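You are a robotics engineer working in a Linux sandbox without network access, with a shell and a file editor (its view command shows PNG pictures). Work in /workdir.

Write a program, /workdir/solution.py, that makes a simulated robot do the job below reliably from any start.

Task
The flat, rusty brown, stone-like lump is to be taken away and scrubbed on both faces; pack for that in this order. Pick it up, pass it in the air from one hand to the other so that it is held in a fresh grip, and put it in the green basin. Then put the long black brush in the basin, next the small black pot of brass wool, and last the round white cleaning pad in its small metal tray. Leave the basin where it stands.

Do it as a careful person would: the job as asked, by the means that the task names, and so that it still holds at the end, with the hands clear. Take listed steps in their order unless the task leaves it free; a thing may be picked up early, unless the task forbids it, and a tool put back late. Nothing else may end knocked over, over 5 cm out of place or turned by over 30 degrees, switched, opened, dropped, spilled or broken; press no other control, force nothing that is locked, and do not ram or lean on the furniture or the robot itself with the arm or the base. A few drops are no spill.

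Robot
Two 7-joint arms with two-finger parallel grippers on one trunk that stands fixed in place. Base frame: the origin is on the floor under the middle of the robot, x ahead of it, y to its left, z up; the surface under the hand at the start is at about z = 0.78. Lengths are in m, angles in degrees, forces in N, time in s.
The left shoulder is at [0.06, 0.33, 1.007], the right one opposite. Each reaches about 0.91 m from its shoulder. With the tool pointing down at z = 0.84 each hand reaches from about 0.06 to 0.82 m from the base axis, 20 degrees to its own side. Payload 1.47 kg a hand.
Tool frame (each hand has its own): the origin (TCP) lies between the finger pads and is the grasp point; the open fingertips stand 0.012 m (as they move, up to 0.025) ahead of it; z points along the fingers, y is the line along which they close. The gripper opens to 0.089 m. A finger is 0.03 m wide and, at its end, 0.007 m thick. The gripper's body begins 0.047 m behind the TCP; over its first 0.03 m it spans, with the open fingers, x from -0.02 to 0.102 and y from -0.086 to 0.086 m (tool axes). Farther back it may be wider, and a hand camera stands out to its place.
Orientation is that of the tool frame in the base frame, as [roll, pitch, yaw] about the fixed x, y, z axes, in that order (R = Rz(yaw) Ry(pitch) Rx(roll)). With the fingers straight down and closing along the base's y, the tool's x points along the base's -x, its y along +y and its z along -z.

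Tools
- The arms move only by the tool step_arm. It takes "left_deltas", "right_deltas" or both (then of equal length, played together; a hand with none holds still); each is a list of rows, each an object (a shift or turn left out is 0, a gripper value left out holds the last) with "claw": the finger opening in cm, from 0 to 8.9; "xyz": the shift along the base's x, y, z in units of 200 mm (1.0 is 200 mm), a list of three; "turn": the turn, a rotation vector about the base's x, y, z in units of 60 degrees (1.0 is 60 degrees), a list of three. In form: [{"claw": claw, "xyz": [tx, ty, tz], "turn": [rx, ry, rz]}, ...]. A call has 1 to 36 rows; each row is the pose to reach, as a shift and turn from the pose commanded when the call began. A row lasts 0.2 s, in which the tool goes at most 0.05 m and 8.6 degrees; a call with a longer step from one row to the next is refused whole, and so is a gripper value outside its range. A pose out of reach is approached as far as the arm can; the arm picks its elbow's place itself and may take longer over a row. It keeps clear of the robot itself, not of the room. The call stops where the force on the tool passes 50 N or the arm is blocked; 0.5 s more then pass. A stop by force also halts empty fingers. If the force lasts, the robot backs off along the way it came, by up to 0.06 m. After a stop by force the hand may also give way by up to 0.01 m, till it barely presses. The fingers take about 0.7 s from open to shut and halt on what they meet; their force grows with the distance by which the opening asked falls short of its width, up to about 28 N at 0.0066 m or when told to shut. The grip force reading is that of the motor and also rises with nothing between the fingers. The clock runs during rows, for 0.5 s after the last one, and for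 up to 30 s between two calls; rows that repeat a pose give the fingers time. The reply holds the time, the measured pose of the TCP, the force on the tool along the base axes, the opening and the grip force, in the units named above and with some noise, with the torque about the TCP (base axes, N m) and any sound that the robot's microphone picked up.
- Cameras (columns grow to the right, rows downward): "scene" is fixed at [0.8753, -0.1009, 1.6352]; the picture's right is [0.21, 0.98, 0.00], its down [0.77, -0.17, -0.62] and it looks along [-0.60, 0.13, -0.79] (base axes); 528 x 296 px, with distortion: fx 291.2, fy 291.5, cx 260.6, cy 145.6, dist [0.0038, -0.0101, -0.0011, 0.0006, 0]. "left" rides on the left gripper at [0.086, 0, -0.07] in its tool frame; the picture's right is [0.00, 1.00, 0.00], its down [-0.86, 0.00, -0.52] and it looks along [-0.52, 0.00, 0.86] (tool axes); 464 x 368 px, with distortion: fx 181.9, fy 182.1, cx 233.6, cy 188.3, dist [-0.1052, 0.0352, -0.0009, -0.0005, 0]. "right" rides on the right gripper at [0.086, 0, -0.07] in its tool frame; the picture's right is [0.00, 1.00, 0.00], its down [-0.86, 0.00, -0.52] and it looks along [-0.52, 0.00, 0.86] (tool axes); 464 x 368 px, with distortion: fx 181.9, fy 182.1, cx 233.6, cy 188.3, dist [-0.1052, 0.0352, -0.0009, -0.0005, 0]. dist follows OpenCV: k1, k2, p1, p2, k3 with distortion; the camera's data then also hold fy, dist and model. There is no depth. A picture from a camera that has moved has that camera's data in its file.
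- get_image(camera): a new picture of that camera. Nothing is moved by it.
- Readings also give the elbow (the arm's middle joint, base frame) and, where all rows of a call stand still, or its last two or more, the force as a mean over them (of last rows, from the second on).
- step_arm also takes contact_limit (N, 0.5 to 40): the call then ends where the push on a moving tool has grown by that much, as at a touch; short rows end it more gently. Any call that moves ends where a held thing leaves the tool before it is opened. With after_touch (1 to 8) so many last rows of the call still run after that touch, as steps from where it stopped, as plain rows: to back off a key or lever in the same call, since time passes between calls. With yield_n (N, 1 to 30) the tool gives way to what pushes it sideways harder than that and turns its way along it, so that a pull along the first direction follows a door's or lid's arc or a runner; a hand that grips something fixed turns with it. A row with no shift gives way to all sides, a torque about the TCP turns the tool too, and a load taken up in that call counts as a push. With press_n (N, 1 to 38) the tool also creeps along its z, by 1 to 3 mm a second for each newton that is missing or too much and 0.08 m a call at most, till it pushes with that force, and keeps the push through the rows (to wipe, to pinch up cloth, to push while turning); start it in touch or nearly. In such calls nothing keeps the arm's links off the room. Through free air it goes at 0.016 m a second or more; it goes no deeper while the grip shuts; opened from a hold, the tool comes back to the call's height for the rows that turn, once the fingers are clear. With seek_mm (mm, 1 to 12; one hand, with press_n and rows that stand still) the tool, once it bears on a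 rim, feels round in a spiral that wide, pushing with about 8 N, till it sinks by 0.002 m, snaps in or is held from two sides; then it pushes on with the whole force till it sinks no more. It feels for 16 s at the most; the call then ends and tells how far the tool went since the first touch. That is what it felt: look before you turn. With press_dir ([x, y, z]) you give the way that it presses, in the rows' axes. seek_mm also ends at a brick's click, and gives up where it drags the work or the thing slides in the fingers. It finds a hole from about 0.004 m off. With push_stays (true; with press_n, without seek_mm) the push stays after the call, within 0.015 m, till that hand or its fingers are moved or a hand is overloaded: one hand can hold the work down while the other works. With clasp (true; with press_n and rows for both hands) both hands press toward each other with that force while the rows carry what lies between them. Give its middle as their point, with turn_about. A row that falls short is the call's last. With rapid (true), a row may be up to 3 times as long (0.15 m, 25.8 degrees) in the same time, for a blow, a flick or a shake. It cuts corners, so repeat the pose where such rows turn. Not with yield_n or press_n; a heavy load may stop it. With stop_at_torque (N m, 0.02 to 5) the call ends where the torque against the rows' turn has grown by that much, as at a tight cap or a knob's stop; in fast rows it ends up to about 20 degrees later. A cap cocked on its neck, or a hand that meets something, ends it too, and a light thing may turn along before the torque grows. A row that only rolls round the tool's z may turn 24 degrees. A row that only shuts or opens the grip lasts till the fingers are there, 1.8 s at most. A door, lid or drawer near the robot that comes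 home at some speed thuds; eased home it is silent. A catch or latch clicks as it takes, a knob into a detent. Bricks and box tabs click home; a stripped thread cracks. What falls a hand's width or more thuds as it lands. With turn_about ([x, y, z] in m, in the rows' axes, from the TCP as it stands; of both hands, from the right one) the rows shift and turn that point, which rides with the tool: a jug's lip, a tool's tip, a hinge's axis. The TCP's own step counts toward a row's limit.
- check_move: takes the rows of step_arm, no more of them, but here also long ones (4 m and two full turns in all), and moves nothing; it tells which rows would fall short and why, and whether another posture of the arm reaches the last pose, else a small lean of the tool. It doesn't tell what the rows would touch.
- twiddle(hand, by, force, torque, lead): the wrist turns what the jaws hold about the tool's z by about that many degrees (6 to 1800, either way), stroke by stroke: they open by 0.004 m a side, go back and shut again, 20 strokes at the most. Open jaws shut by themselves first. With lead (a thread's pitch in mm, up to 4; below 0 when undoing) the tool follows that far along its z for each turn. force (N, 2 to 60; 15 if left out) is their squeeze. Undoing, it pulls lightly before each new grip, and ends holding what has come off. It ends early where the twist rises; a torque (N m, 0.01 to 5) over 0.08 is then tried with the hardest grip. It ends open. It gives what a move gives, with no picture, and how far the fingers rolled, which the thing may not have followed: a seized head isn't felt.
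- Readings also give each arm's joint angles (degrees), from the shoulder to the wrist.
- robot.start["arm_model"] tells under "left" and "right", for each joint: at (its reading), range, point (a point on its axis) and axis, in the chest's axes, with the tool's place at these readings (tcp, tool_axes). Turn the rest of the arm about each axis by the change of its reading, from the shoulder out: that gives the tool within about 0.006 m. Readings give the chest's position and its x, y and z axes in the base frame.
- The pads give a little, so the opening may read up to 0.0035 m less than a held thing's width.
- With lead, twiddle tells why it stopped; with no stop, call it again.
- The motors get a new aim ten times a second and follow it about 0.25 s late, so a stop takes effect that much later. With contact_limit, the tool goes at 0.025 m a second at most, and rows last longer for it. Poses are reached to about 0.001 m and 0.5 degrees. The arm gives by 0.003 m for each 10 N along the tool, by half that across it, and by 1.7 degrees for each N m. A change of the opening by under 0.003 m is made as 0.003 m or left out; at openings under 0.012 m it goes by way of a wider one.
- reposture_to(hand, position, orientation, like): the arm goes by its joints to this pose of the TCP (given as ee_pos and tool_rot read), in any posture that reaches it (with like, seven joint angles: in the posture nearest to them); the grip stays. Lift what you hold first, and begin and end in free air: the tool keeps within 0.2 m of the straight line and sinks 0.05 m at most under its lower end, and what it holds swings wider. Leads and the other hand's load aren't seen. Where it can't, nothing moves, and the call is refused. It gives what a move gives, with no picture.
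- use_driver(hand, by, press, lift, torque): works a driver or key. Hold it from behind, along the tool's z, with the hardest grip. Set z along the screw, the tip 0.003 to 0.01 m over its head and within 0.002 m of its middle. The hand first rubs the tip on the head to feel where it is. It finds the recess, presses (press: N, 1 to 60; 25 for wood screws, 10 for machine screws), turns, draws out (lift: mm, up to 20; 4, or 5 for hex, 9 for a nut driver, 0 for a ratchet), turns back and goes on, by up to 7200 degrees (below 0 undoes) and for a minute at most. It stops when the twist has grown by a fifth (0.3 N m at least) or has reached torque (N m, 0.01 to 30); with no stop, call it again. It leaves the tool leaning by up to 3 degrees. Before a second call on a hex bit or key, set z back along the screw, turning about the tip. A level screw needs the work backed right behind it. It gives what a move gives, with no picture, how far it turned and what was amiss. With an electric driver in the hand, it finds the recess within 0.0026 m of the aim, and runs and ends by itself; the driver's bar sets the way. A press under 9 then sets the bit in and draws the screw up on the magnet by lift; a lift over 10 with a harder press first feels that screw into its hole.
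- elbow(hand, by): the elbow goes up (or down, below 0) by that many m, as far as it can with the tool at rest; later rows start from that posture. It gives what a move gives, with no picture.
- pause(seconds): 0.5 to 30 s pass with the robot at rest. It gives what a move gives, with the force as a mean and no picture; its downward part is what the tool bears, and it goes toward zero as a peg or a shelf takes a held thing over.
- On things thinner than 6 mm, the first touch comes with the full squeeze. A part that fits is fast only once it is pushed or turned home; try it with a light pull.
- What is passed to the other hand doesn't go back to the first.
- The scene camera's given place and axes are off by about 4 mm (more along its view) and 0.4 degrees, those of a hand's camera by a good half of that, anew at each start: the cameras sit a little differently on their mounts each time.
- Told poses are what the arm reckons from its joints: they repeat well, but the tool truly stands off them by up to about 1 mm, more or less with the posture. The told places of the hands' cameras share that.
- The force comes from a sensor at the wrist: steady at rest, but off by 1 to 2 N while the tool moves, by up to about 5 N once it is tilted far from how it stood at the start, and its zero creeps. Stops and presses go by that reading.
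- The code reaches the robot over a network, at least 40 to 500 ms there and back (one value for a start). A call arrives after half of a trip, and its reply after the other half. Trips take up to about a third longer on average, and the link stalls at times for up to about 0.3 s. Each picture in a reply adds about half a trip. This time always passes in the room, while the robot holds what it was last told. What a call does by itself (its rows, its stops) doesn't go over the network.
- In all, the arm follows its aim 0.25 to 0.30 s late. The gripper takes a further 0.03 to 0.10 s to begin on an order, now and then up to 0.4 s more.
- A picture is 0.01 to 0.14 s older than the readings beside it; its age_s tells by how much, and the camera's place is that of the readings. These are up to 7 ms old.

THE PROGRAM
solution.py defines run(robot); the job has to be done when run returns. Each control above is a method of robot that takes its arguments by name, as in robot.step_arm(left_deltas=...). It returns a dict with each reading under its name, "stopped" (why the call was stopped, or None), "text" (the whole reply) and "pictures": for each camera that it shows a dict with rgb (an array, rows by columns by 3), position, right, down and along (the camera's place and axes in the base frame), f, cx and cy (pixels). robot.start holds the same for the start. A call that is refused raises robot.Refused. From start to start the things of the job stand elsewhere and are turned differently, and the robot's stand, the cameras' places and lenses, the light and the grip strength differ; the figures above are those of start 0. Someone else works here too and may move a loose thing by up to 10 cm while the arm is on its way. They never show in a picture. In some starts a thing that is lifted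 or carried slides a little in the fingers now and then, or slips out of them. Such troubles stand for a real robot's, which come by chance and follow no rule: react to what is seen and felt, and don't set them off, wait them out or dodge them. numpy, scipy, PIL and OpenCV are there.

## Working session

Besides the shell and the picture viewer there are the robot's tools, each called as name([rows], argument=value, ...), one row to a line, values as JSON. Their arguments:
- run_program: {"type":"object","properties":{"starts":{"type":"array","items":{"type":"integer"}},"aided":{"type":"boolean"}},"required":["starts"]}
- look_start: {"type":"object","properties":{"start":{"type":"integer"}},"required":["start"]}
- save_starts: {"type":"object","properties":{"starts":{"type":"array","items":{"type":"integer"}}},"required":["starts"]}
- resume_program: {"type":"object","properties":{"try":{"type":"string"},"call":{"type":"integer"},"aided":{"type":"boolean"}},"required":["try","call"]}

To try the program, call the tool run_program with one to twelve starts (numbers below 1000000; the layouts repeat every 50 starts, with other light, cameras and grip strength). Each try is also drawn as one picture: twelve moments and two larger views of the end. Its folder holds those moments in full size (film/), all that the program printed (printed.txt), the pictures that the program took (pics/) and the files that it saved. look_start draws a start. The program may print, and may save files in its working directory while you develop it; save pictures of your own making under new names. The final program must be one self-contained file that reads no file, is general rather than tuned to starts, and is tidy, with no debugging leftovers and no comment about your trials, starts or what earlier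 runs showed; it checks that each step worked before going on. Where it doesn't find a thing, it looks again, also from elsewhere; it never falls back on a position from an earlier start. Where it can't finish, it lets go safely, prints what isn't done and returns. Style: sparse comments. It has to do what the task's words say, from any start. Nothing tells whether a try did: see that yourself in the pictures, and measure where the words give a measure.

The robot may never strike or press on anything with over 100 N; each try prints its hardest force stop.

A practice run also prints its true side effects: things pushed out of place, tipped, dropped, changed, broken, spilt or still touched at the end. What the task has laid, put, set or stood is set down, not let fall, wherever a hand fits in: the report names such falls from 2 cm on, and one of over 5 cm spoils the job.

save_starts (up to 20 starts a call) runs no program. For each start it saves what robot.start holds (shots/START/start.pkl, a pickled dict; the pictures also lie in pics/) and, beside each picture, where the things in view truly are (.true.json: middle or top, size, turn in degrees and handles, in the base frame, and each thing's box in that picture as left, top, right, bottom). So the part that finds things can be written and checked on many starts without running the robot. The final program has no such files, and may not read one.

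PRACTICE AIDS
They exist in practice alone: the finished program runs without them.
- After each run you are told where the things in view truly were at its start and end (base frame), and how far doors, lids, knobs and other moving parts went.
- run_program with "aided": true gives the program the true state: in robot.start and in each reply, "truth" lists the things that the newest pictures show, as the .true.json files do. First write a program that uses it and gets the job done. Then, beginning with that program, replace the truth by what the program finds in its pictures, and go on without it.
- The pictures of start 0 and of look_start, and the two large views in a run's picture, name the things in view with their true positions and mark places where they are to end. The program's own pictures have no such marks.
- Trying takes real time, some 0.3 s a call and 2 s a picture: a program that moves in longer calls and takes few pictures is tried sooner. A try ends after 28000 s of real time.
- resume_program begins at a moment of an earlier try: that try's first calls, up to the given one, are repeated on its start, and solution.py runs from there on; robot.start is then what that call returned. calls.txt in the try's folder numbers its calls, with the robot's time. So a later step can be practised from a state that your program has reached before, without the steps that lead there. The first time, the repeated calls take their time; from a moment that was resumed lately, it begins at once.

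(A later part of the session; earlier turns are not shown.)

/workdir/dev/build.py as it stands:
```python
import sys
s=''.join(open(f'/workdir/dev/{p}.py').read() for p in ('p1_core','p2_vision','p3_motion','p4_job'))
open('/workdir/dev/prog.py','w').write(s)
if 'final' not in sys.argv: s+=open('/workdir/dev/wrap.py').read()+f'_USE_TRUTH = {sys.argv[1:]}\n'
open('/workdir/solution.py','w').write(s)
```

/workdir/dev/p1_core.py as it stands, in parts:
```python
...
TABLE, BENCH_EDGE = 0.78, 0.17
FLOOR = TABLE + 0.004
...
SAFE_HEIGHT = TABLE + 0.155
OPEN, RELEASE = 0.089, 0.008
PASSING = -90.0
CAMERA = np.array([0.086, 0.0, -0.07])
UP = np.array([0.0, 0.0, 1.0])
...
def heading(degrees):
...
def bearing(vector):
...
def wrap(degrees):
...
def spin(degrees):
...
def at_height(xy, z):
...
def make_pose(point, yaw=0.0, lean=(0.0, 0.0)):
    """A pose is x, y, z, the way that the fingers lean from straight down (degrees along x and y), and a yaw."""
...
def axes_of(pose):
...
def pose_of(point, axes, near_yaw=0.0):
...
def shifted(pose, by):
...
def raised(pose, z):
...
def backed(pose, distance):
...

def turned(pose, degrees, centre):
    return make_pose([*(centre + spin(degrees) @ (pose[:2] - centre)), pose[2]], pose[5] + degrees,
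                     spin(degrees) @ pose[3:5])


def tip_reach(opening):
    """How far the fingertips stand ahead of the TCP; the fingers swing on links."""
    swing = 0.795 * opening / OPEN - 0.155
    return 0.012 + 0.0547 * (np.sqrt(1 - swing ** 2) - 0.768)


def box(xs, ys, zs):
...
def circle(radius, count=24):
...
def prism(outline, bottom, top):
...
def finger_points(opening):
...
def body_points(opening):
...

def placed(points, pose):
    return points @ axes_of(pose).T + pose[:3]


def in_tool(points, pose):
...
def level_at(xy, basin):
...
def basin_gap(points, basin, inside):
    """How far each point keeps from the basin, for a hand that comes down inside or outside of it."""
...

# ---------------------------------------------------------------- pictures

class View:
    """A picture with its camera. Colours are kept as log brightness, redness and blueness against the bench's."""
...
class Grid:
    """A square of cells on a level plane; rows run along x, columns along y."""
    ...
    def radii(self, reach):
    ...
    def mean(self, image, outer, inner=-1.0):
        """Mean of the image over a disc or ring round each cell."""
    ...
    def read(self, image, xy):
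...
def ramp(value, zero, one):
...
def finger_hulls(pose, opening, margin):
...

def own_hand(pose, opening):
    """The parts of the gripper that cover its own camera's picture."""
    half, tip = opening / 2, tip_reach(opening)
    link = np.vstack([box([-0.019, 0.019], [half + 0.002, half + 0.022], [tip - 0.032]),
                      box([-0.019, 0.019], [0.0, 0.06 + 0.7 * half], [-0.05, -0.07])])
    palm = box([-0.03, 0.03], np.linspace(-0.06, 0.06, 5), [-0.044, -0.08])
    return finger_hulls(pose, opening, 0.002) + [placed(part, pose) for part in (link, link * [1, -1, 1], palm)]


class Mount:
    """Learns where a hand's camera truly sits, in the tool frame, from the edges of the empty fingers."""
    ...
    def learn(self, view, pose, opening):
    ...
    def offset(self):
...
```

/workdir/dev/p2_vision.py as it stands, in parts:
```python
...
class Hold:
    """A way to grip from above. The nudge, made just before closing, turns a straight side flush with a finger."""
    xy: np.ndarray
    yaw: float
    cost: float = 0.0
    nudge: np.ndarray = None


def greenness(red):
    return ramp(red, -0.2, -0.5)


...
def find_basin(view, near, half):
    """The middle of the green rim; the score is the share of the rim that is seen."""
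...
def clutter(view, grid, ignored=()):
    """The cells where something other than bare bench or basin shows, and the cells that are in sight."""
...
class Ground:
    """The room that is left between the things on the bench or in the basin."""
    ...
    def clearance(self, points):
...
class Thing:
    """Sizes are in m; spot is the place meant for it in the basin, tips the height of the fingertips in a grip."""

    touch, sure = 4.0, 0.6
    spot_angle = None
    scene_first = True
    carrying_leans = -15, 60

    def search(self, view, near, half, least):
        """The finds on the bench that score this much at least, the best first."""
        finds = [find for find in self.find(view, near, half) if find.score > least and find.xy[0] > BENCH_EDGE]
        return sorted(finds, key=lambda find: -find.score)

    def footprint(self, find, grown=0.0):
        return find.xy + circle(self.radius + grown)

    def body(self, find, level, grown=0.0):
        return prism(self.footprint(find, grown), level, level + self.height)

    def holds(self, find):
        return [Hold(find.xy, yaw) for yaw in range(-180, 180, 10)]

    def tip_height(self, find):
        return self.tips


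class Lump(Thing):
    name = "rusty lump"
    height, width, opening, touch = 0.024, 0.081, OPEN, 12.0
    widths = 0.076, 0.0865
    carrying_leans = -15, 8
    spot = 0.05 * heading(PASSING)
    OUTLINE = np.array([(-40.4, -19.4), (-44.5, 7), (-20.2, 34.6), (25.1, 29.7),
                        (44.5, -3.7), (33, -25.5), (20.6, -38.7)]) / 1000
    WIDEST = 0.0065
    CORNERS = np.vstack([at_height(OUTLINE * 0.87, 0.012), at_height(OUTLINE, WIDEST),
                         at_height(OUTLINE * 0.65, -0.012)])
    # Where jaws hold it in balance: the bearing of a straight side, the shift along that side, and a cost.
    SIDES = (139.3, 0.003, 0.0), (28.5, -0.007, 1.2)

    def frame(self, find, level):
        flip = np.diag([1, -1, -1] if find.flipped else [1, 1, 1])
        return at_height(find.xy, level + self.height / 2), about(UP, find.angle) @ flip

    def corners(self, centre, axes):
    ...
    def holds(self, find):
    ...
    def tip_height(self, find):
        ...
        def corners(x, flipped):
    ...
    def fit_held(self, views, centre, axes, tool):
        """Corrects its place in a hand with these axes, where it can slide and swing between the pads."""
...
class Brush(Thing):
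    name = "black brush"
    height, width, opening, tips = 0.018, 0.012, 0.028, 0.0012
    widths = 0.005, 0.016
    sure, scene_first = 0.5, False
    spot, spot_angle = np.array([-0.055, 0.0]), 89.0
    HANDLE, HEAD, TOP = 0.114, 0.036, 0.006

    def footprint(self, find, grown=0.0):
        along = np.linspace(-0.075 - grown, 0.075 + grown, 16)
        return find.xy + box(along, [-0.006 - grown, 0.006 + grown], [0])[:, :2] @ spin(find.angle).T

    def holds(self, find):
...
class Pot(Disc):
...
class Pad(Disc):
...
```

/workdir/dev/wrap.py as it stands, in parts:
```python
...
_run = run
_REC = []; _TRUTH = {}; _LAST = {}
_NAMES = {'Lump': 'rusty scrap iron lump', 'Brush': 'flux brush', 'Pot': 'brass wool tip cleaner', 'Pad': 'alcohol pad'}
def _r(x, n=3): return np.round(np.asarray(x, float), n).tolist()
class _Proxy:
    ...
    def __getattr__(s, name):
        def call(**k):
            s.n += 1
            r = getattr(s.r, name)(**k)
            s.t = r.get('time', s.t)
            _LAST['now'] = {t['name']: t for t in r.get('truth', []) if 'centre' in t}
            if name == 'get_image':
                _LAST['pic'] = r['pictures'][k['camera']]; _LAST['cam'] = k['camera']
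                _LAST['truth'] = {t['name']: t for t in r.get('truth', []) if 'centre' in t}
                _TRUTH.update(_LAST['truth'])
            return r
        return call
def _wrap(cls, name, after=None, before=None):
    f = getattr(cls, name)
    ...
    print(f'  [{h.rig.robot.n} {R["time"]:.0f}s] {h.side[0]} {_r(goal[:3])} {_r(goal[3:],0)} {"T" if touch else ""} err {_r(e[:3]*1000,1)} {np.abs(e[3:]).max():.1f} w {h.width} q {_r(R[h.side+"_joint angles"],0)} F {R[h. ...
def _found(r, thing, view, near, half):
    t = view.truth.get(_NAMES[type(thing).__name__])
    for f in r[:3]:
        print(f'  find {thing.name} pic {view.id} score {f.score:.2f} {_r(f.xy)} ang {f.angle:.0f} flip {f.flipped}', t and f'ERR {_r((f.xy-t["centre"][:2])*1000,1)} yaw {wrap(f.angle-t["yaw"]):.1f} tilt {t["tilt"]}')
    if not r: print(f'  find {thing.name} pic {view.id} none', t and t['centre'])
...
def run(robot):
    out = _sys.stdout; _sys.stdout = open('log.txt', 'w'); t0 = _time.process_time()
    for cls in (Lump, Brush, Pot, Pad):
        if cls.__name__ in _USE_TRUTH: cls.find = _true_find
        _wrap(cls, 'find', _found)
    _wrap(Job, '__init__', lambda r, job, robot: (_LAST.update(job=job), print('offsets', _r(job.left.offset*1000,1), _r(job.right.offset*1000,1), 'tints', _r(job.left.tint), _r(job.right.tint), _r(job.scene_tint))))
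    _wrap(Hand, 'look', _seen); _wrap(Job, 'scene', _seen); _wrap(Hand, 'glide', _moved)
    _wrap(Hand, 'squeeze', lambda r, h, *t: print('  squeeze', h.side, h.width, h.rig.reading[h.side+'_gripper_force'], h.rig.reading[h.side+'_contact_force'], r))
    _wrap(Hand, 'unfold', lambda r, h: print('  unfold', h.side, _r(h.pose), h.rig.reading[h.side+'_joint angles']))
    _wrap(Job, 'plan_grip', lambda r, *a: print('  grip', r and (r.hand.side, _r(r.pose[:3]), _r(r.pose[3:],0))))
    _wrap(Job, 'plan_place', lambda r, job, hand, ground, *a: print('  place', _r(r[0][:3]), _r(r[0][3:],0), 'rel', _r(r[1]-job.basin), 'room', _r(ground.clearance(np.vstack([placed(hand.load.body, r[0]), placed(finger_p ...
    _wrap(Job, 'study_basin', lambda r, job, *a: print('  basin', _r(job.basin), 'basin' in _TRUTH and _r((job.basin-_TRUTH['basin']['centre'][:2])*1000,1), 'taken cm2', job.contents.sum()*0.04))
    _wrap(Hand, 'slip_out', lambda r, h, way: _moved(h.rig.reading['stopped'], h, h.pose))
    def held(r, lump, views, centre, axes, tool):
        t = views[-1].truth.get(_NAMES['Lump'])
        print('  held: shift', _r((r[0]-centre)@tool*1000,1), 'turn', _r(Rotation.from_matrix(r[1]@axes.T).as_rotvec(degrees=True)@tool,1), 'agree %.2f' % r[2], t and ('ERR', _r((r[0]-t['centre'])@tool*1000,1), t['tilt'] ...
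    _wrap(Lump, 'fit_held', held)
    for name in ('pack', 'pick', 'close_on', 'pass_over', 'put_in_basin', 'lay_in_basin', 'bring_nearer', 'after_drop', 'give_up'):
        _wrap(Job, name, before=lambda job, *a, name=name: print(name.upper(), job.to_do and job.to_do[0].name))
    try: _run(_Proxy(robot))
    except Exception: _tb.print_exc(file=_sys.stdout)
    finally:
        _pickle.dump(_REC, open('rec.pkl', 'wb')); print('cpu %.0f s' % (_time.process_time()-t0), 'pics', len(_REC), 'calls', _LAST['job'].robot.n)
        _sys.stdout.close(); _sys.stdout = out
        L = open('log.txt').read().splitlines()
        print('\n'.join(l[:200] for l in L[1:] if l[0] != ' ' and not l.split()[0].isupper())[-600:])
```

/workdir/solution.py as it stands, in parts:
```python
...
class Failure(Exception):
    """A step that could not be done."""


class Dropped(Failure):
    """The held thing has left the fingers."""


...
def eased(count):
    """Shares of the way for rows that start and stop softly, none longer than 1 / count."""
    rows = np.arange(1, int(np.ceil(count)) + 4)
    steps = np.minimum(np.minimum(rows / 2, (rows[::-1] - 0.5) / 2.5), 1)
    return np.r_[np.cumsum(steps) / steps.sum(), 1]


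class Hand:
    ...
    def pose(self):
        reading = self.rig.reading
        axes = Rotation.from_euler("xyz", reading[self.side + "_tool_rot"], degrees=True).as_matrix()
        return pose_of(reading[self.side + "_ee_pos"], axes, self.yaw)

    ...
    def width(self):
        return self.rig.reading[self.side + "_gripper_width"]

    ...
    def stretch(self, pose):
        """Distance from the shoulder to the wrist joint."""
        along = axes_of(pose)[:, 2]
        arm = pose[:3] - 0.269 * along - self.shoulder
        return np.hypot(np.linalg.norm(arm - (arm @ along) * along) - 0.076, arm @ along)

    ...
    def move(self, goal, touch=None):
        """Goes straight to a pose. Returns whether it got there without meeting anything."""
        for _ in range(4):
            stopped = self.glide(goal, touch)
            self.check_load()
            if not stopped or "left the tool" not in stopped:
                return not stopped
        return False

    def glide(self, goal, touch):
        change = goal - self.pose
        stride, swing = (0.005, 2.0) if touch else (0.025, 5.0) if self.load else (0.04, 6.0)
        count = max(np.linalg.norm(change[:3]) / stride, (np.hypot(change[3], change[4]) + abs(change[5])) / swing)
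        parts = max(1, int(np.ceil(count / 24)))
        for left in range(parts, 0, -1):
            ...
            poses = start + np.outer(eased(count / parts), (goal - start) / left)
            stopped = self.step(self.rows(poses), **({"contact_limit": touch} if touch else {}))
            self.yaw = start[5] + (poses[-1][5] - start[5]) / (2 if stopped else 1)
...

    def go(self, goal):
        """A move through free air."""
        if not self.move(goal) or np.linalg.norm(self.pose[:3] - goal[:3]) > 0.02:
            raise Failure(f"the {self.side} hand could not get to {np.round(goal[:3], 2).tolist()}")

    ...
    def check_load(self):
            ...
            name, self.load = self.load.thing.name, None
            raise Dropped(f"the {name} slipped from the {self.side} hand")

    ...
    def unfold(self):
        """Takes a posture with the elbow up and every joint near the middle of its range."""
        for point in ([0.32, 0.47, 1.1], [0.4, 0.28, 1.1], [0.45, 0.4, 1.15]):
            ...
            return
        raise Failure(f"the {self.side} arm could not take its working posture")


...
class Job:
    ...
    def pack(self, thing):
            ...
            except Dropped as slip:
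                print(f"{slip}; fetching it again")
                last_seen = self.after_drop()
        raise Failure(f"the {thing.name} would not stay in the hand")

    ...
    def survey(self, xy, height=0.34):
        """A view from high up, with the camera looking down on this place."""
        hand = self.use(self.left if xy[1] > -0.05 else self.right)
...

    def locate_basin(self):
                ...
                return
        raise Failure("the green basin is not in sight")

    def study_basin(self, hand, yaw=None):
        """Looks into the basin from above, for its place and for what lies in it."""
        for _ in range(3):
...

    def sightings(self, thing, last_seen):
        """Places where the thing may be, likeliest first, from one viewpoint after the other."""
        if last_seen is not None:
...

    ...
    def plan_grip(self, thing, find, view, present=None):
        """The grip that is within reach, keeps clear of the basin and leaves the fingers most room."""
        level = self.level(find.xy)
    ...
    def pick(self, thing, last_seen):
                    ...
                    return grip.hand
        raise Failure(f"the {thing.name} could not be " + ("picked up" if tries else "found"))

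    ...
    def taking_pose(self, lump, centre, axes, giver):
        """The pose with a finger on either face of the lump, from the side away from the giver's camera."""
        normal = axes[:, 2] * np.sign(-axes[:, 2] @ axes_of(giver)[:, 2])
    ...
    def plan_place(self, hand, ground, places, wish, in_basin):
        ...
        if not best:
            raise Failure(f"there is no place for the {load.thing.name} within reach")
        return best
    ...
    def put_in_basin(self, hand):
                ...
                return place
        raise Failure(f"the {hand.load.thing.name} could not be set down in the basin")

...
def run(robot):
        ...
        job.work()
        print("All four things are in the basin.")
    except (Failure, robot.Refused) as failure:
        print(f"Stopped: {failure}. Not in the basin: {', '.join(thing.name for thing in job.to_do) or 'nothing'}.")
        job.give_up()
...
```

```bash
cd /workdir/dev; cat > p3_motion.py <<'E'


# ---------------------------------------------------------------- moving

class Failure(Exception):
    """A step that could not be done."""


class Dropped(Failure):
    """The held thing has left the fingers."""

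    def __init__(self, message, where):
        super().__init__(message)
        self.where = where


@dataclass
class Load:
    """What a hand holds: its body in the tool frame, where it lay, and a pose that would set it down again."""
    thing: Thing
    width: float
    body: np.ndarray
    find: Find
    pose: np.ndarray
    by_faces: bool = False

    @property
    def lean(self):
        return round(self.pose[3:5] @ heading(self.pose[5]))


def eased(count):
    """Shares of the way for rows that start and stop softly, none longer than 1 / count."""
    rows = np.arange(1, int(np.ceil(count)) + 4)
    steps = np.minimum(np.minimum(rows / 2, (rows[::-1] - 0.5) / 2.5), 1)
    return np.r_[np.cumsum(steps) / steps.sum(), 1]


class Hand:
    FOLDED, STRETCHED = 0.13, 0.635

    def __init__(self, job, side):
        self.job, self.side = job, side
        self.outward = 1 if side == "left" else -1
        self.shoulder = np.array([0.06, 0.33 * self.outward, 1.007])
        self.yaw = 0.0
        self.load = None
        first = View(job.reading["pictures"][side], hidden=own_hand(self.pose, self.width))
        self.tint = first.tint
        self.mount = Mount()
        self.mount.learn(first, self.pose, self.width)

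    @property
    def pose(self):
        reading = self.job.reading
        axes = Rotation.from_euler("xyz", reading[self.side + "_tool_rot"], degrees=True).as_matrix()
        return pose_of(reading[self.side + "_ee_pos"], axes, self.yaw)

    @property
    def width(self):
        return self.job.reading[self.side + "_gripper_width"]

    def facing(self, xy):
        return bearing(xy[:2] - self.shoulder[:2])

    def stretch(self, pose):
        """Distance from the shoulder to the wrist joint."""
        along = axes_of(pose)[:, 2]
        arm = pose[:3] - 0.269 * along - self.shoulder
        return np.hypot(np.linalg.norm(arm - (arm @ along) * along) - 0.076, arm @ along)

    def reaches(self, pose):
        return self.FOLDED <= self.stretch(pose) <= self.STRETCHED

    def within_reach(self, pose):
        outward = np.r_[heading(self.facing(pose)), 0] * (0.005 if self.stretch(pose) < self.FOLDED else -0.005)
        nearby = (shifted(pose, k * outward) for k in range(60))
        return next((option for option in nearby if self.reaches(option)), pose)

    def rows(self, poses):
        start = self.pose
        turns = Rotation.from_matrix([axes_of(pose) @ axes_of(start).T for pose in poses]).as_rotvec(degrees=True)
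        return [{"xyz": ((pose[:3] - start[:3]) / 0.2).tolist(), "turn": (turn / 60).tolist()}
                for pose, turn in zip(poses, turns)]

    def step(self, rows, **options):
        self.job.reading = self.job.robot.step_arm(**{self.side + "_deltas": rows}, **options)
        return self.job.reading["stopped"]

    def glide(self, goal, touch):
        change = goal - self.pose
        stride, swing = (0.005, 2.0) if touch else (0.025, 5.0) if self.load else (0.04, 6.0)
        count = max(np.linalg.norm(change[:3]) / stride, (np.hypot(change[3], change[4]) + abs(change[5])) / swing)
        parts = max(1, int(np.ceil(count / 28)))
        for left in range(parts, 0, -1):
            start = self.pose
            poses = start + np.outer(eased(count / parts), (goal - start) / left)
            stopped = self.step(self.rows(poses), **({"contact_limit": touch} if touch else {}))
            self.yaw = start[5] + (poses[-1][5] - start[5]) / (2 if stopped else 1)
            self.check_load()
            if stopped:
                return stopped
        return None

    def move(self, goal, touch=None):
        """Goes straight to a pose. Returns whether it got there without meeting anything."""
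        for _ in range(4):
            stopped = self.glide(goal, touch)
            if not stopped or "left the tool" not in stopped:
                return not stopped
        return False

    def go(self, goal):
        """A move through free air."""
        if not self.move(goal) or np.linalg.norm(self.pose[:3] - goal[:3]) > 0.02:
            raise Failure(f"the {self.side} hand could not get to {np.round(goal[:3], 2).tolist()}")

    def safe_height(self):
        return SAFE_HEIGHT + (self.load.thing.headroom if self.load else 0)

    def rise(self):
        """Goes straight up clear of the things around, then on to above the basin's rim."""
        if self.pose[2] < TABLE + 0.05 and not self.reaches(raised(self.pose, self.safe_height())):
            self.go(shifted(self.pose, 0.04 * UP))
        if self.pose[2] < self.safe_height() - 0.005:
            self.go(self.within_reach(raised(self.pose, self.safe_height())))

    def travel(self, goal):
        self.rise()
        self.go(self.within_reach(goal))

    def check_load(self):
        if self.load and self.width < 0.4 * self.load.width:
            name, self.load = self.load.thing.name, None
            raise Dropped(f"the {name} slipped from the {self.side} hand", self.pose[:2])

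    def open_to(self, opening):
        self.load = None
        if abs(self.width - opening) > 0.0015:
            self.step([{"claw": round(100 * min(opening, OPEN), 2)}])

    def squeeze(self, least, most):
        self.step([{"claw": 0}])
        self.step([{}])
        return least < self.width < most

    def let_go(self):
        if self.load.by_faces:
            self.slip_out()
            self.go(backed(self.pose, 0.03))
        else:
            self.open_to(self.width + RELEASE)

    def slip_out(self):
        """Opens the leaning jaws while the lower fingertip glides back along the floor from under the load."""
        start, axes = self.pose, axes_of(self.pose)
        lower = -np.sign(axes[2, 1])
        openings = np.linspace(self.width, 0.08, 18)
        tips = np.array([axes @ [0, lower * opening / 2, tip_reach(opening)] for opening in openings])
        back = np.r_[-0.06 * heading(bearing(start[3:5])), 0]
        path = np.outer(np.linspace(0, 1, len(openings)) ** 1.3, back) - (tips - tips[0])
        rows = self.rows([shifted(start, shift) for shift in path])
        self.load = None
        self.step([{**row, "claw": round(100 * opening, 2)} for row, opening in zip(rows[1:], openings[1:])])

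    def look(self, hidden=(), basin=None):
        picture = self.job.robot.get_image(camera=self.side)["pictures"][self.side]
        if not self.load:
            self.mount.learn(View(picture, tint=self.tint), self.pose, self.width)
        hidden = [*own_hand(self.pose, self.width), *hidden]
        return View(picture, axes_of(self.pose) @ self.mount.offset(), self.tint, hidden, basin)

    def look_down(self):
        return self.look([placed(self.load.body * 1.25, self.pose)] if self.load else [], self.job.basin)

    def park(self):
        point = np.array([0.32, 0.47 * self.outward, 1.1])
        if np.linalg.norm(self.pose[:3] - point) > 0.02:
            self.travel(make_pose(point, self.facing(point)))

    def unfold(self):
        """Takes a posture with the elbow up and every joint near the middle of its range."""
        for point in ([0.32, 0.47, 1.1], [0.4, 0.28, 1.1], [0.45, 0.4, 1.15]):
            point = np.array(point) * [1, self.outward, 1]
            yaw = self.facing(point)
            try:
                self.job.reading = self.job.robot.reposture_to(
                    hand=self.side, position=point.tolist(), orientation=[180.0, 0.0, float(yaw)],
                    like=[float(-self.outward * yaw), -30.0, 0.0, 125.0, 0.0, 85.0, 0.0])
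            except self.job.robot.Refused:
                continue
            self.yaw = yaw
            return
        raise Failure(f"the {self.side} arm could not take its working posture")
E
cat > p4_job.py <<'E'


# ---------------------------------------------------------------- the job

@dataclass
class Grip:
    hand: Hand
    find: Find
    hold: Hold
    lean: float
    pose: np.ndarray
    cost: float = 0.0

    def resembles(self, other):
        return (self.hand is other.hand and np.linalg.norm(self.pose[:2] - other.pose[:2]) < 0.01
                and abs(self.pose[5] - other.pose[5]) < 25 and abs(self.lean - other.lean) < 10)


@dataclass
class Place:
    xy: np.ndarray
    pose: np.ndarray
    room: float


class Job:
    VIEWPOINTS = [0.66, 0.06], [0.42, -0.2], [0.8, 0.15], [0.5, 0.1], [0.65, -0.22], [0.35, 0.3]

    def __init__(self, robot):
        self.robot, self.reading = robot, robot.start
        self.left, self.right = Hand(self, "left"), Hand(self, "right")
        self.scene_tint, self.scene_offset = View(robot.start["pictures"]["scene"]).tint, np.zeros(3)
        self.basin = None
        self.contents = np.zeros(self.floor([0, 0]).xy.shape[:2], bool)
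        self.passed = False
        self.missed = []
        self.to_do = [Lump(), Brush(), Pot(), Pad()]

    def work(self):
        self.right.unfold()
        self.left.unfold()
        self.locate_basin()
        while self.to_do:
            self.pack(self.to_do[0])
            self.to_do.pop(0)
        self.left.park()
        self.right.park()

    def pack(self, thing):
        self.missed, last_seen = [], None
        for _ in range(8):
            hand = self.pick(thing, last_seen)
            if not hand:
                return
            try:
                last_seen = self.deliver(hand)
                if self.lies_in_basin(last_seen):
                    return
            except Dropped as slip:
                print(f"{slip}; fetching it again")
                last_seen = slip.where
                for hand in (self.right, self.left):
                    hand.rise()
                    hand.open_to(OPEN)
        raise Failure(f"the {thing.name} would not stay in the hand")

    def deliver(self, hand):
        """Takes the load as far as this grip allows, and returns where it was left."""
        load = hand.load
        if not load.thing.bears(load.lean):
            return self.slide_clear(hand)
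        hand.rise()
        if isinstance(load.thing, Lump) and hand is self.right:
            return self.lay_in_basin(self.left) if self.pass_over(load.thing) else self.put_back(hand)
        if abs(load.lean) > 15 and self.plan_in_basin(hand).room < 0.003:
            return self.bring_nearer(hand)
        return self.put_in_basin(hand)

    def give_up(self):
        """Sets down what is still held and takes the hands away."""
        for hand in (self.left, self.right):
            try:
                if hand.load:
                    self.put_back(hand)
                else:
                    hand.open_to(hand.width + RELEASE)
                hand.park()
            except (Failure, self.robot.Refused) as failure:
                print(f"While clearing up, {failure}.")

    def use(self, hand):
        (self.right if hand is self.left else self.left).park()
        return hand

    # -- looking

    def floor(self, basin):
        return Grid(basin, 0.13, 0.002)

    def scene(self):
        picture = self.robot.get_image(camera="scene")["pictures"]["scene"]
        return View(picture, self.scene_offset, self.scene_tint, basin=self.basin)

    def survey(self, xy, hand=None):
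        """A view from high up, with the camera looking down on this place."""
        hand = self.use(hand or (self.left if xy[1] > -0.05 else self.right))
        yaw = hand.facing(np.asarray(xy))
        pose = make_pose([*xy, TABLE + 0.34], yaw, 22 * heading(yaw))
        hand.travel(shifted(pose, -axes_of(pose) @ CAMERA))
        if not hand.load:
            hand.open_to(OPEN)
        return hand.look_down()

    def locate_basin(self):
        for xy in (None, [0.4, 0.12], [0.45, -0.15]):
            find = find_basin(self.survey(xy) if xy else self.scene(), np.array([0.45, 0.0]), 0.35)
            if find.score > 0.3:
                self.basin = find.xy
                self.study_basin(self.use(self.left))
                if not xy and np.linalg.norm(self.basin - find.xy) < 0.025:
                    self.scene_offset[:2] = self.basin - find.xy
                return
        raise Failure("the green basin is not in sight")

    def follow_basin(self):
        """Whether the scene camera shows that the basin has been moved; if so, its new place is taken."""
        find = find_basin(self.scene(), self.basin, 0.2)
        moved = find.score > 0.3 and np.linalg.norm(find.xy - self.basin) > 0.015
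        if moved:
            self.basin = find.xy
        return moved

    def study_basin(self, hand, yaw=None):
        """Looks into the basin from above, for its place and for what lies in it."""
        yaw = hand.facing(self.basin) if yaw is None else yaw
        lean = hand.load.lean * heading(yaw) if hand.load else (0, 0)
        for _ in range(3):
            hand.travel(make_pose([*(self.basin - 0.02 * heading(yaw)), TABLE + 0.24], yaw, lean))
            view, former = hand.look_down(), self.basin
            find = find_basin(view, former, 0.13)
            if find.score > 0.3:
                self.basin = find.xy
            else:
                self.follow_basin()
            if np.linalg.norm(self.basin - former) < 0.03:
                floor = self.floor(self.basin)
                taken, seen = clutter(view, floor)
                self.contents = np.where(seen, taken, self.contents) & (floor.radii(0.13) < 0.115)
                return
        raise Failure("the green basin could not be made out")

    def lies_in_basin(self, place):
        near = np.linalg.norm(self.floor(self.basin).xy - place, axis=-1) < 0.02
        return level_at(place, self.basin) == FLOOR and self.contents[near].mean() > 0.2

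    def sightings(self, thing, last_seen):
        """Places where the thing may be, likeliest first, from one viewpoint after the other."""
        if last_seen is not None:
            view = self.survey(last_seen)
            yield from ((find, view) for find in thing.search(view, last_seen, 0.3, thing.sure))
        viewpoints = (None, *self.VIEWPOINTS) if thing.plain_from_afar else (*self.VIEWPOINTS, None)
        for least in (thing.sure, 0.3):
            for xy in viewpoints:
                view = self.survey(xy) if xy else self.scene()
                yield from ((find, view) for find in thing.search(view, np.array([0.58, -0.05]), 0.45, least))

    def recognise(self, thing, view, near, half, least):
        finds = thing.search(view, near, half, least)
        return max(finds, key=lambda find: find.score - 2 * np.linalg.norm(find.xy - near), default=None)

    # -- picking

    def hands_for(self, thing):
        if not isinstance(thing, Lump):
            return [(self.left, 0.0), (self.right, 0.25)]
        return [(self.left, 0.0), (self.right, 4.0)] if self.passed else [(self.right, 0.0)]

    def grip_at(self, thing, hand, find, hold, lean):
        """The grip with the fingertips low beside the thing, leaning about the line along which they close."""
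        facing = hand.facing(find.xy)
        pose = make_pose([0, 0, 0], facing + wrap(hold.yaw - facing), lean * heading(hold.yaw))
        tip = tip_reach(thing.width)
        anchor = placed(np.array([-0.015 * np.clip(lean / 45, -1, 1), 0, tip]), pose)
        lowest = placed(box([-0.015, 0.015], [0], [tip]), pose)[:, 2].min()
        height = level_at(find.xy, self.basin) + thing.tip_height(find)
        return Grip(hand, find, hold, lean, shifted(pose, [*(hold.xy - anchor[:2]), height - lowest]))

    def plan_grip(self, thing, find, view, present=None):
        """The grip that is within reach, keeps clear of the basin and leaves the fingers most room."""
        level = level_at(find.xy, self.basin)
        grid = Grid(find.xy, 0.16, 0.002)
        taken, seen = clutter(view, grid, [thing.body(find, level, 0.004)])
        ground = Ground(grid, taken & seen)
        shape = gripper_points(thing.opening)
        options = []
        for hand, hand_cost in self.hands_for(thing):
            for hold in thing.holds(find):
                twist = abs(wrap(hold.yaw - hand.facing(find.xy)))
                cost = hand_cost + hold.cost + twist / 900 + 2 * ramp(twist, 95, 165)
                if present:
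                    cost += 0.15 * ramp(abs(wrap(hold.yaw - present.hold.yaw)), 0, 20)
                    cost += 0.5 * (hand is not present.hand)
                options += [(cost + 0.4 * (lean != 0) + abs(lean) / 30 + 1.5 * (not thing.bears(lean)), hand, hold, lean)
                            for lean in (0, -8, 8, -15, 15, *range(20, 61, 5))]
        best, least = None, 4.0 if level == FLOOR and self.passed else 12.0
        for cost, *choice in sorted(options, key=lambda option: option[0]):
            if cost >= least:
                break
            grip = self.grip_at(thing, choice[0], find, *choice[1:])
            if not grip.hand.reaches(grip.pose):
                continue
            points = placed(shape, grip.pose)
            cost += 1.5 * ramp(ground.clearance(points), 0.008, -0.012)
            cost += 12 * ramp(basin_gap(points, self.basin, level == FLOOR).min(), 0.005, -0.015)
            cost += 3 * ramp(np.linalg.norm(points[:, :2] - grip.hand.shoulder[:2], axis=1).min(), 0.11, 0.07)
            cost += 0.6 * sum(grip.resembles(miss) for miss in self.missed)
            if cost < least:
                best, least, grip.cost = grip, cost, cost
        return best

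    def pick(self, thing, last_seen):
        """Returns the hand that has the thing, or None if it lies in the basin where the fingers have no room."""
        for find, view in self.sightings(thing, last_seen):
            while find and len(self.missed) < 15:
                grip, find = self.look_closely(thing, find, view)
                if not grip:
                    if find and self.passed and level_at(find.xy, self.basin) == FLOOR:
                        self.study_basin(self.use(self.left))
                        return None
                    break
                if self.close_on(thing, grip):
                    return grip.hand
                self.missed.append(grip)
        raise Failure(f"the {thing.name} could not be " + ("picked up" if self.missed else "found within reach"))

    def hover(self, grip):
        return grip.hand.within_reach(raised(backed(grip.pose, 0.1), SAFE_HEIGHT))

    def look_closely(self, thing, find, view):
        """Hovers over the thing until the picture from there confirms a grip; returns that and the newest find."""
        grip = self.plan_grip(thing, find, view)
        for _ in range(4):
            if not grip:
                break
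            hand, former = self.use(grip.hand), find
            hand.travel(self.hover(grip))
            view = hand.look_down()
            find = self.recognise(thing, view, former.xy, 0.14, thing.sure)
            grip = find and self.plan_grip(thing, find, view, grip)
            if grip and grip.hand is hand and np.linalg.norm(find.xy - former.xy) < 0.03:
                break
        return grip, find

    def close_on(self, thing, grip):
        hand = self.use(grip.hand)
        hand.rise()
        hand.open_to(thing.opening)
        hand.go(self.hover(grip))
        if not hand.move(shifted(grip.pose, 0.04 * UP), touch=5):
            return False
        find = self.recognise(thing, hand.look_down(), grip.find.xy, 0.04, 0.3)
        hold = find and min(thing.holds(find), key=grip.hold.distance)
        if not hold or grip.hold.distance(hold) > 0.009:
            return False
        pose = self.grip_at(thing, hand, find, hold, grip.lean).pose
        pose[5] = grip.pose[5] + wrap(pose[5] - grip.pose[5])
        hand.go(shifted(pose, 0.03 * UP))
        hand.move(pose, touch=4)
        if hand.pose[2] < pose[2] + 0.003:
            down = hand.pose
            if hold.nudge is not None:
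                hand.move(shifted(down, [*hold.nudge, 0]))
            if hand.squeeze(*thing.widths):
                body = in_tool(thing.body(find, level_at(find.xy, self.basin)), down)
                hand.load = Load(thing, hand.width, body, find, down)
                return True
        hand.open_to(thing.opening)
        return False

    # -- passing the lump

    def taking_pose(self, lump, centre, axes, giver):
        """The pose with a finger on either face of the lump, from the side away from the giver's camera."""
        normal = axes[:, 2] * np.sign(-axes[:, 2] @ axes_of(giver)[:, 2])
        across = axes_of(giver)[:, 0]
        along = across - (across @ normal) * normal
        along /= np.linalg.norm(along)
        point = centre + (0.008 - tip_reach(lump.height)) * along
        return pose_of(point, np.column_stack([np.cross(normal, along), normal, along]))

    def pass_over(self, lump):
        """The right hand offers the lump by its edges, and the left takes it by its faces."""
        giver, taker = self.right, self.left
        load = giver.load
        centre, axes = lump.frame(load.find, level_at(load.find.xy, self.basin))
        centre, axes = in_tool(centre, load.pose), axes_of(load.pose).T @ axes
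        meeting = np.maximum(self.basin + [-0.02, -0.32], [0.3, -0.28])
        giver.travel(make_pose([*meeting, TABLE + 0.17], PASSING, (load.lean - 15) * heading(PASSING)))
        frame = self.take_over(lump, (placed(centre, giver.pose), axes_of(giver.pose) @ axes))
        if not frame:
            taker.park()
            return False
        body = in_tool(lump.corners(*frame), taker.pose)
        spare = self.laying_pose(body, meeting + 0.03 * heading(PASSING), TABLE)
        taker.load = Load(lump, taker.width, body, load.find, spare, by_faces=True)
        giver.open_to(OPEN)
        giver.go(backed(giver.pose, 0.06))
        taker.check_load()
        self.passed = True
        giver.park()
        return True

    def take_over(self, lump, frame):
        """Closes the left hand on the lump. Returns how the lump sits, or None if it hangs too crookedly."""
        giver, taker = self.right, self.left
        goal = self.taking_pose(lump, *frame, giver.pose)
        taker.open_to(0.046)
        taker.travel(make_pose(backed(goal, 0.16)[:3] + 0.04 * UP, goal[5]))
        taker.go(backed(goal, 0.16))
        for _ in range(3):
            taker.go(backed(goal, 0.075))
            giver.check_load()
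            views = [giver.look(), taker.look(finger_hulls(giver.pose, giver.width, 0.001))]
            *frame, agreement = lump.fit_held(views, *frame, axes_of(giver.pose))
            goal = self.taking_pose(lump, *frame, giver.pose)
            toward_fingertips = axes_of(goal)[:, 2] @ axes_of(giver.pose)[:, 2]
            if agreement < 0.7 or not -0.55 < toward_fingertips < 0.2:
                break
            taker.go(backed(goal, 0.07))
            giver.check_load()
            if taker.move(goal, touch=3) and taker.squeeze(0.02, 0.029):
                return frame
            taker.open_to(0.046)
        giver.check_load()
        taker.go(backed(taker.pose, 0.06))
        return None

    def laying_pose(self, body, xy, level):
        """The pose that rests the low edge of the lump, held by its faces, so that it comes to lie at xy."""
        pose = make_pose([0, 0, 0], PASSING + 90, 48 * heading(PASSING))
        points = placed(body, pose)
        foot = points[points[:, 2].argmin()]
        middle, way = points.mean(axis=0) - foot, heading(PASSING)
        aside = middle[:2] - (middle[:2] @ way) * way
        return shifted(pose, at_height(xy + 0.85 * np.hypot(middle[:2] @ way, middle[2]) * way - aside, level) - foot)

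    def lay_in_basin(self, hand):
        load = hand.load
        for _ in range(4):
            place = self.basin + load.thing.spot
            pose = self.laying_pose(load.body, place, FLOOR)
            hand.travel(raised(pose, TABLE + 0.2))
            if not self.follow_basin() and self.set_down(hand, pose, 0.02):
                self.study_basin(hand)
                return place
        raise Failure(f"the {load.thing.name} could not be laid in the basin")

    # -- putting down

    def plan_place(self, hand, ground, places, wish, margin):
        """The place and pose that best fit the wish and leave the load and the hand this margin all round."""
        load, level = hand.load, level_at(places.mean(axis=0), self.basin)
        shape = np.vstack([load.body, gripper_points(min(OPEN, load.width + RELEASE))])
        facing = hand.facing(places.mean(axis=0))
        best, least = None, np.inf
        for yaw in facing + np.arange(-150, 151, 10):
            turn = yaw - load.pose[5]
            pose = make_pose([0, 0, 0], yaw, spin(turn) @ load.pose[3:5])
            body, tips = placed(load.body, pose), placed(finger_points(load.width), pose)
            shift = at_height(places - body[:, :2].mean(axis=0), level - min(body[:, 2].min(), tips[:, 2].min()))
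            points = placed(shape, pose) + shift[:, None]
            gap = basin_gap(points, self.basin, level == FLOOR).min(axis=-1)
            room = np.minimum(ground.clearance(points), gap)
            cost = 12 * ramp(room, margin, -0.03) + 12 * ramp(gap, 0, -0.03) + wish(load.find.angle + turn)
            cost += 2 * ramp(abs(yaw - facing), 100, 165)
            cost += 3 * ramp(np.linalg.norm((shift - 0.269 * axes_of(pose)[:, 2] - hand.shoulder)[:, :2], axis=1), 0.22, 0.1)
            for k in np.argsort(cost):
                if cost[k] >= least:
                    break
                if hand.reaches(shifted(pose, shift[k])):
                    best, least = Place(places[k], shifted(pose, shift[k]), room[k]), cost[k]
        if not best:
            raise Failure(f"there is no place for the {load.thing.name} within reach")
        return best

    def plan_in_basin(self, hand):
        thing = hand.load.thing
        places = Grid([0, 0], 0.076, 0.004).xy.reshape(-1, 2)
        places = places[np.linalg.norm(places, axis=1) < 0.077]

        def wish(angle):
            askew = 0 if thing.spot_angle is None else abs(wrap(2 * (angle - thing.spot_angle))) / 2
            return np.linalg.norm(places - thing.spot, axis=1) / 0.04 + askew / 30

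        return self.plan_place(hand, Ground(self.floor(self.basin), self.contents), self.basin + places, wish, 0.009)

    def set_down(self, hand, pose, leeway):
        """Lowers the load till it touches and lets go, unless it touches higher up than the leeway allows."""
        touch = 5 if hand.load.by_faces else hand.load.thing.touch
        hand.travel(raised(pose, hand.safe_height()))
        touched = not (hand.move(shifted(pose, 0.045 * UP), touch=5) and hand.move(shifted(pose, -0.012 * UP), touch))
        if touched and hand.pose[2] < pose[2] + leeway:
            hand.let_go()
        hand.rise()
        return hand.load is None

    def put_in_basin(self, hand):
        for leeway in (0.016, 0.025, 0.04, 0.04):
            self.study_basin(hand, self.plan_in_basin(hand).pose[5])
            place = self.plan_in_basin(hand)
            if self.set_down(hand, place.pose, leeway):
                self.study_basin(hand)
                return place.xy
        raise Failure(f"the {hand.load.thing.name} could not be set down in the basin")

    def put_back(self, hand):
        load = hand.load
        if not self.set_down(hand, load.pose, 0.12):
            raise Failure(f"the {load.thing.name} could not be put back")
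        return load.find.xy

    def bring_nearer(self, hand):
        """Lays a thing that only a steeply leaning hand could reach on a free part of the bench."""
        for middle in ([0.42, -0.22], [0.62, -0.05], [0.42, -0.22]):
            grid = Grid(middle, 0.32, 0.002)
            taken, seen = clutter(self.survey(middle, hand), grid)
            places = Grid(middle, 0.14, 0.01).xy.reshape(-1, 2)
            place = self.plan_place(hand, Ground(grid, taken | ~seen), places,
                                    lambda _: 5 * np.linalg.norm(places - middle, axis=1), 0.02)
            if place.room > 0.003 and self.set_down(hand, place.pose, 0.012):
                return place.xy
        raise Failure(f"there is no free place to take the {hand.load.thing.name} in a better grip")

    def slide_clear(self, hand):
        """Draws the lump, which a steeply leaning hand can't carry, along the bench away from the basin."""
        load, start = hand.load, hand.pose
        grid = Grid(load.find.xy, 0.25, 0.002)
        taken, seen = clutter(self.scene(), grid, [placed(load.body * 1.2, start), *arm_hulls(start)])
        ground = Ground(grid, taken & seen)
        shape = placed(np.vstack([load.body, gripper_points(OPEN)]), start)

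        def cost(shift):
            points = shape + np.multiply.outer([0.5, 1.0], np.r_[shift, 0])[:, None]
            gap = basin_gap(points, self.basin, False).min()
            apart = np.linalg.norm(load.find.xy + shift - self.basin)
            return (4 * ramp(ground.clearance(points).min(), 0.01, -0.03) + 10 * ramp(gap, 0.01, -0.02)
                    + 3 * ramp(apart, 0.27, 0.18) + 10 * (not hand.reaches(shifted(start, [*shift, 0]))))

        shift = min(np.vstack([circle(radius) for radius in (0.05, 0.075, 0.1)]), key=cost)
        hand.move(shifted(start, [*shift, 0]), touch=20)
        where = load.find.xy + hand.pose[:2] - start[:2]
        hand.let_go()
        hand.rise()
        return where


def run(robot):
    job = Job(robot)
    try:
        job.work()
        print("All four things are in the basin.")
    except (Failure, robot.Refused) as failure:
        print(f"Stopped: {failure}. Not in the basin: {', '.join(thing.name for thing in job.to_do) or 'nothing'}.")
        job.give_up()
E
python - <<'E'
s=open('p1_core.py').read()
s=s.replace('''def placed(points, pose):''','''def gripper_points(opening):
    return np.vstack([finger_points(opening), body_points(opening)])


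def placed(points, pose):''')
s=s.replace('''def own_hand(''','''def arm_hulls(pose):
    """Bodies that enclose the gripper and the wrist."""
    return [placed(gripper_points(OPEN) * 1.1, pose), placed(prism(circle(0.08), -0.4, -0.2), pose)]


def own_hand(''')
i=s.index('def turned('); j=s.index('def tip_reach')
s=s[:i]+s[j:]
open('p1_core.py','w').write(s)
s=open('p2_vision.py').read()
s=s.replace('''    nudge: np.ndarray = None
''','''    nudge: np.ndarray = None

    def distance(self, other):
        """How far a finger would have to move from one to the other, roughly."""
        return np.hypot(np.linalg.norm(self.xy - other.xy), wrap(self.yaw - other.yaw) / 1000)
''')
s=s.replace('''    touch, sure = 4.0, 0.6
    spot_angle = None
    scene_first = True
    carrying_leans = -15, 60
''','''    touch, sure, headroom = 4.0, 0.6, 0.0
    spot_angle = None
    plain_from_afar = True

    def bears(self, lean):
        """Whether a hand that leans so far can carry it."""
        return True
''')
s=s.replace('''    carrying_leans = -15, 8
''','''    headroom = 0.03
''')
s=s.replace('''    def frame(self, find, level):''','''    def bears(self, lean):
        return -16 <= lean <= 9

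    def frame(self, find, level):''')
s=s.replace("sure, scene_first = 0.5, False","sure, plain_from_afar = 0.52, False")
open('p2_vision.py','w').write(s)
s=open('wrap.py').read()
s=s.replace("h.rig.","h.job.").replace("_r(job.left.offset*1000,1), _r(job.right.offset*1000,1)","_r(job.left.mount.offset()*1000,1), _r(job.right.mount.offset()*1000,1)")
s=s.replace("_r(r.pose[3:],0))))","_r(r.pose[3:],0), 'cost %.2f'%r.cost)))")
i=s.index("    _wrap(Job, 'plan_place'"); j=s.index("    _wrap(Job, 'study_basin'")
s=s[:i]+"    _wrap(Job, 'plan_place', lambda r, job, *a: print('  place', _r(r.pose[:3]), _r(r.pose[3:],0), 'rel', _r(r.xy-job.basin), 'room', _r(r.room)))\n    _wrap(Job, 'follow_basin', lambda r, job: print('  follow', r))\n"+s[j:]
s=s.replace("lambda r, h, way: _moved","lambda r, h: _moved").replace("'bring_nearer', 'after_drop', 'give_up'","'bring_nearer', 'slide_clear', 'put_back', 'give_up'")
s=s.replace("        _wrap(cls, 'find', _found)","    _wrap(Thing, 'search', _found)").replace("def _found(r, thing, view, near, half):","def _found(r, thing, view, near, half, least):")
s=s.replace("""            _LAST['now'] = {t['name']: t for t in r.get('truth', []) if 'centre' in t}
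""","""            _LAST['now'] = {t['name']: t for t in r.get('truth', []) if 'centre' in t}
            for n, t in _LAST['now'].items():
                old = _WAS.get(n); _WAS[n] = t; job = _LAST.get('job')
                held = job and job.to_do and n == _NAMES[type(job.to_do[0]).__name__] and (job.left.load or job.right.load)
                d = old and np.linalg.norm(np.array(t['centre']) - old['centre'])
                if old and d > 0.006 and not held and not _WAS.get(('held', n)): print(f'  MOVED call {s.n} {n} {old["centre"]} -> {t["centre"]} d {d:.3f} yaw {old.get("yaw")} -> {t.get("yaw")} tilt {t.get("tilt")}')
                _WAS['held', n] = bool(held)
""").replace("_REC = [];","_WAS = {}; _REC = [];")
open('wrap.py','w').write(s)
E
python build.py; python -m pyflakes ../solution.py 2>&1 | head; grep -n "def level\|self.level(" p*.py | grep -v prog
```

```text
python3.13: No module named pyflakes
p1_core.py:142:def level_at(xy, basin):
p1_core.py:176:        if self.basin is not None and self.level(xy) == TABLE:
p1_core.py:180:    def level(self, xy):
```

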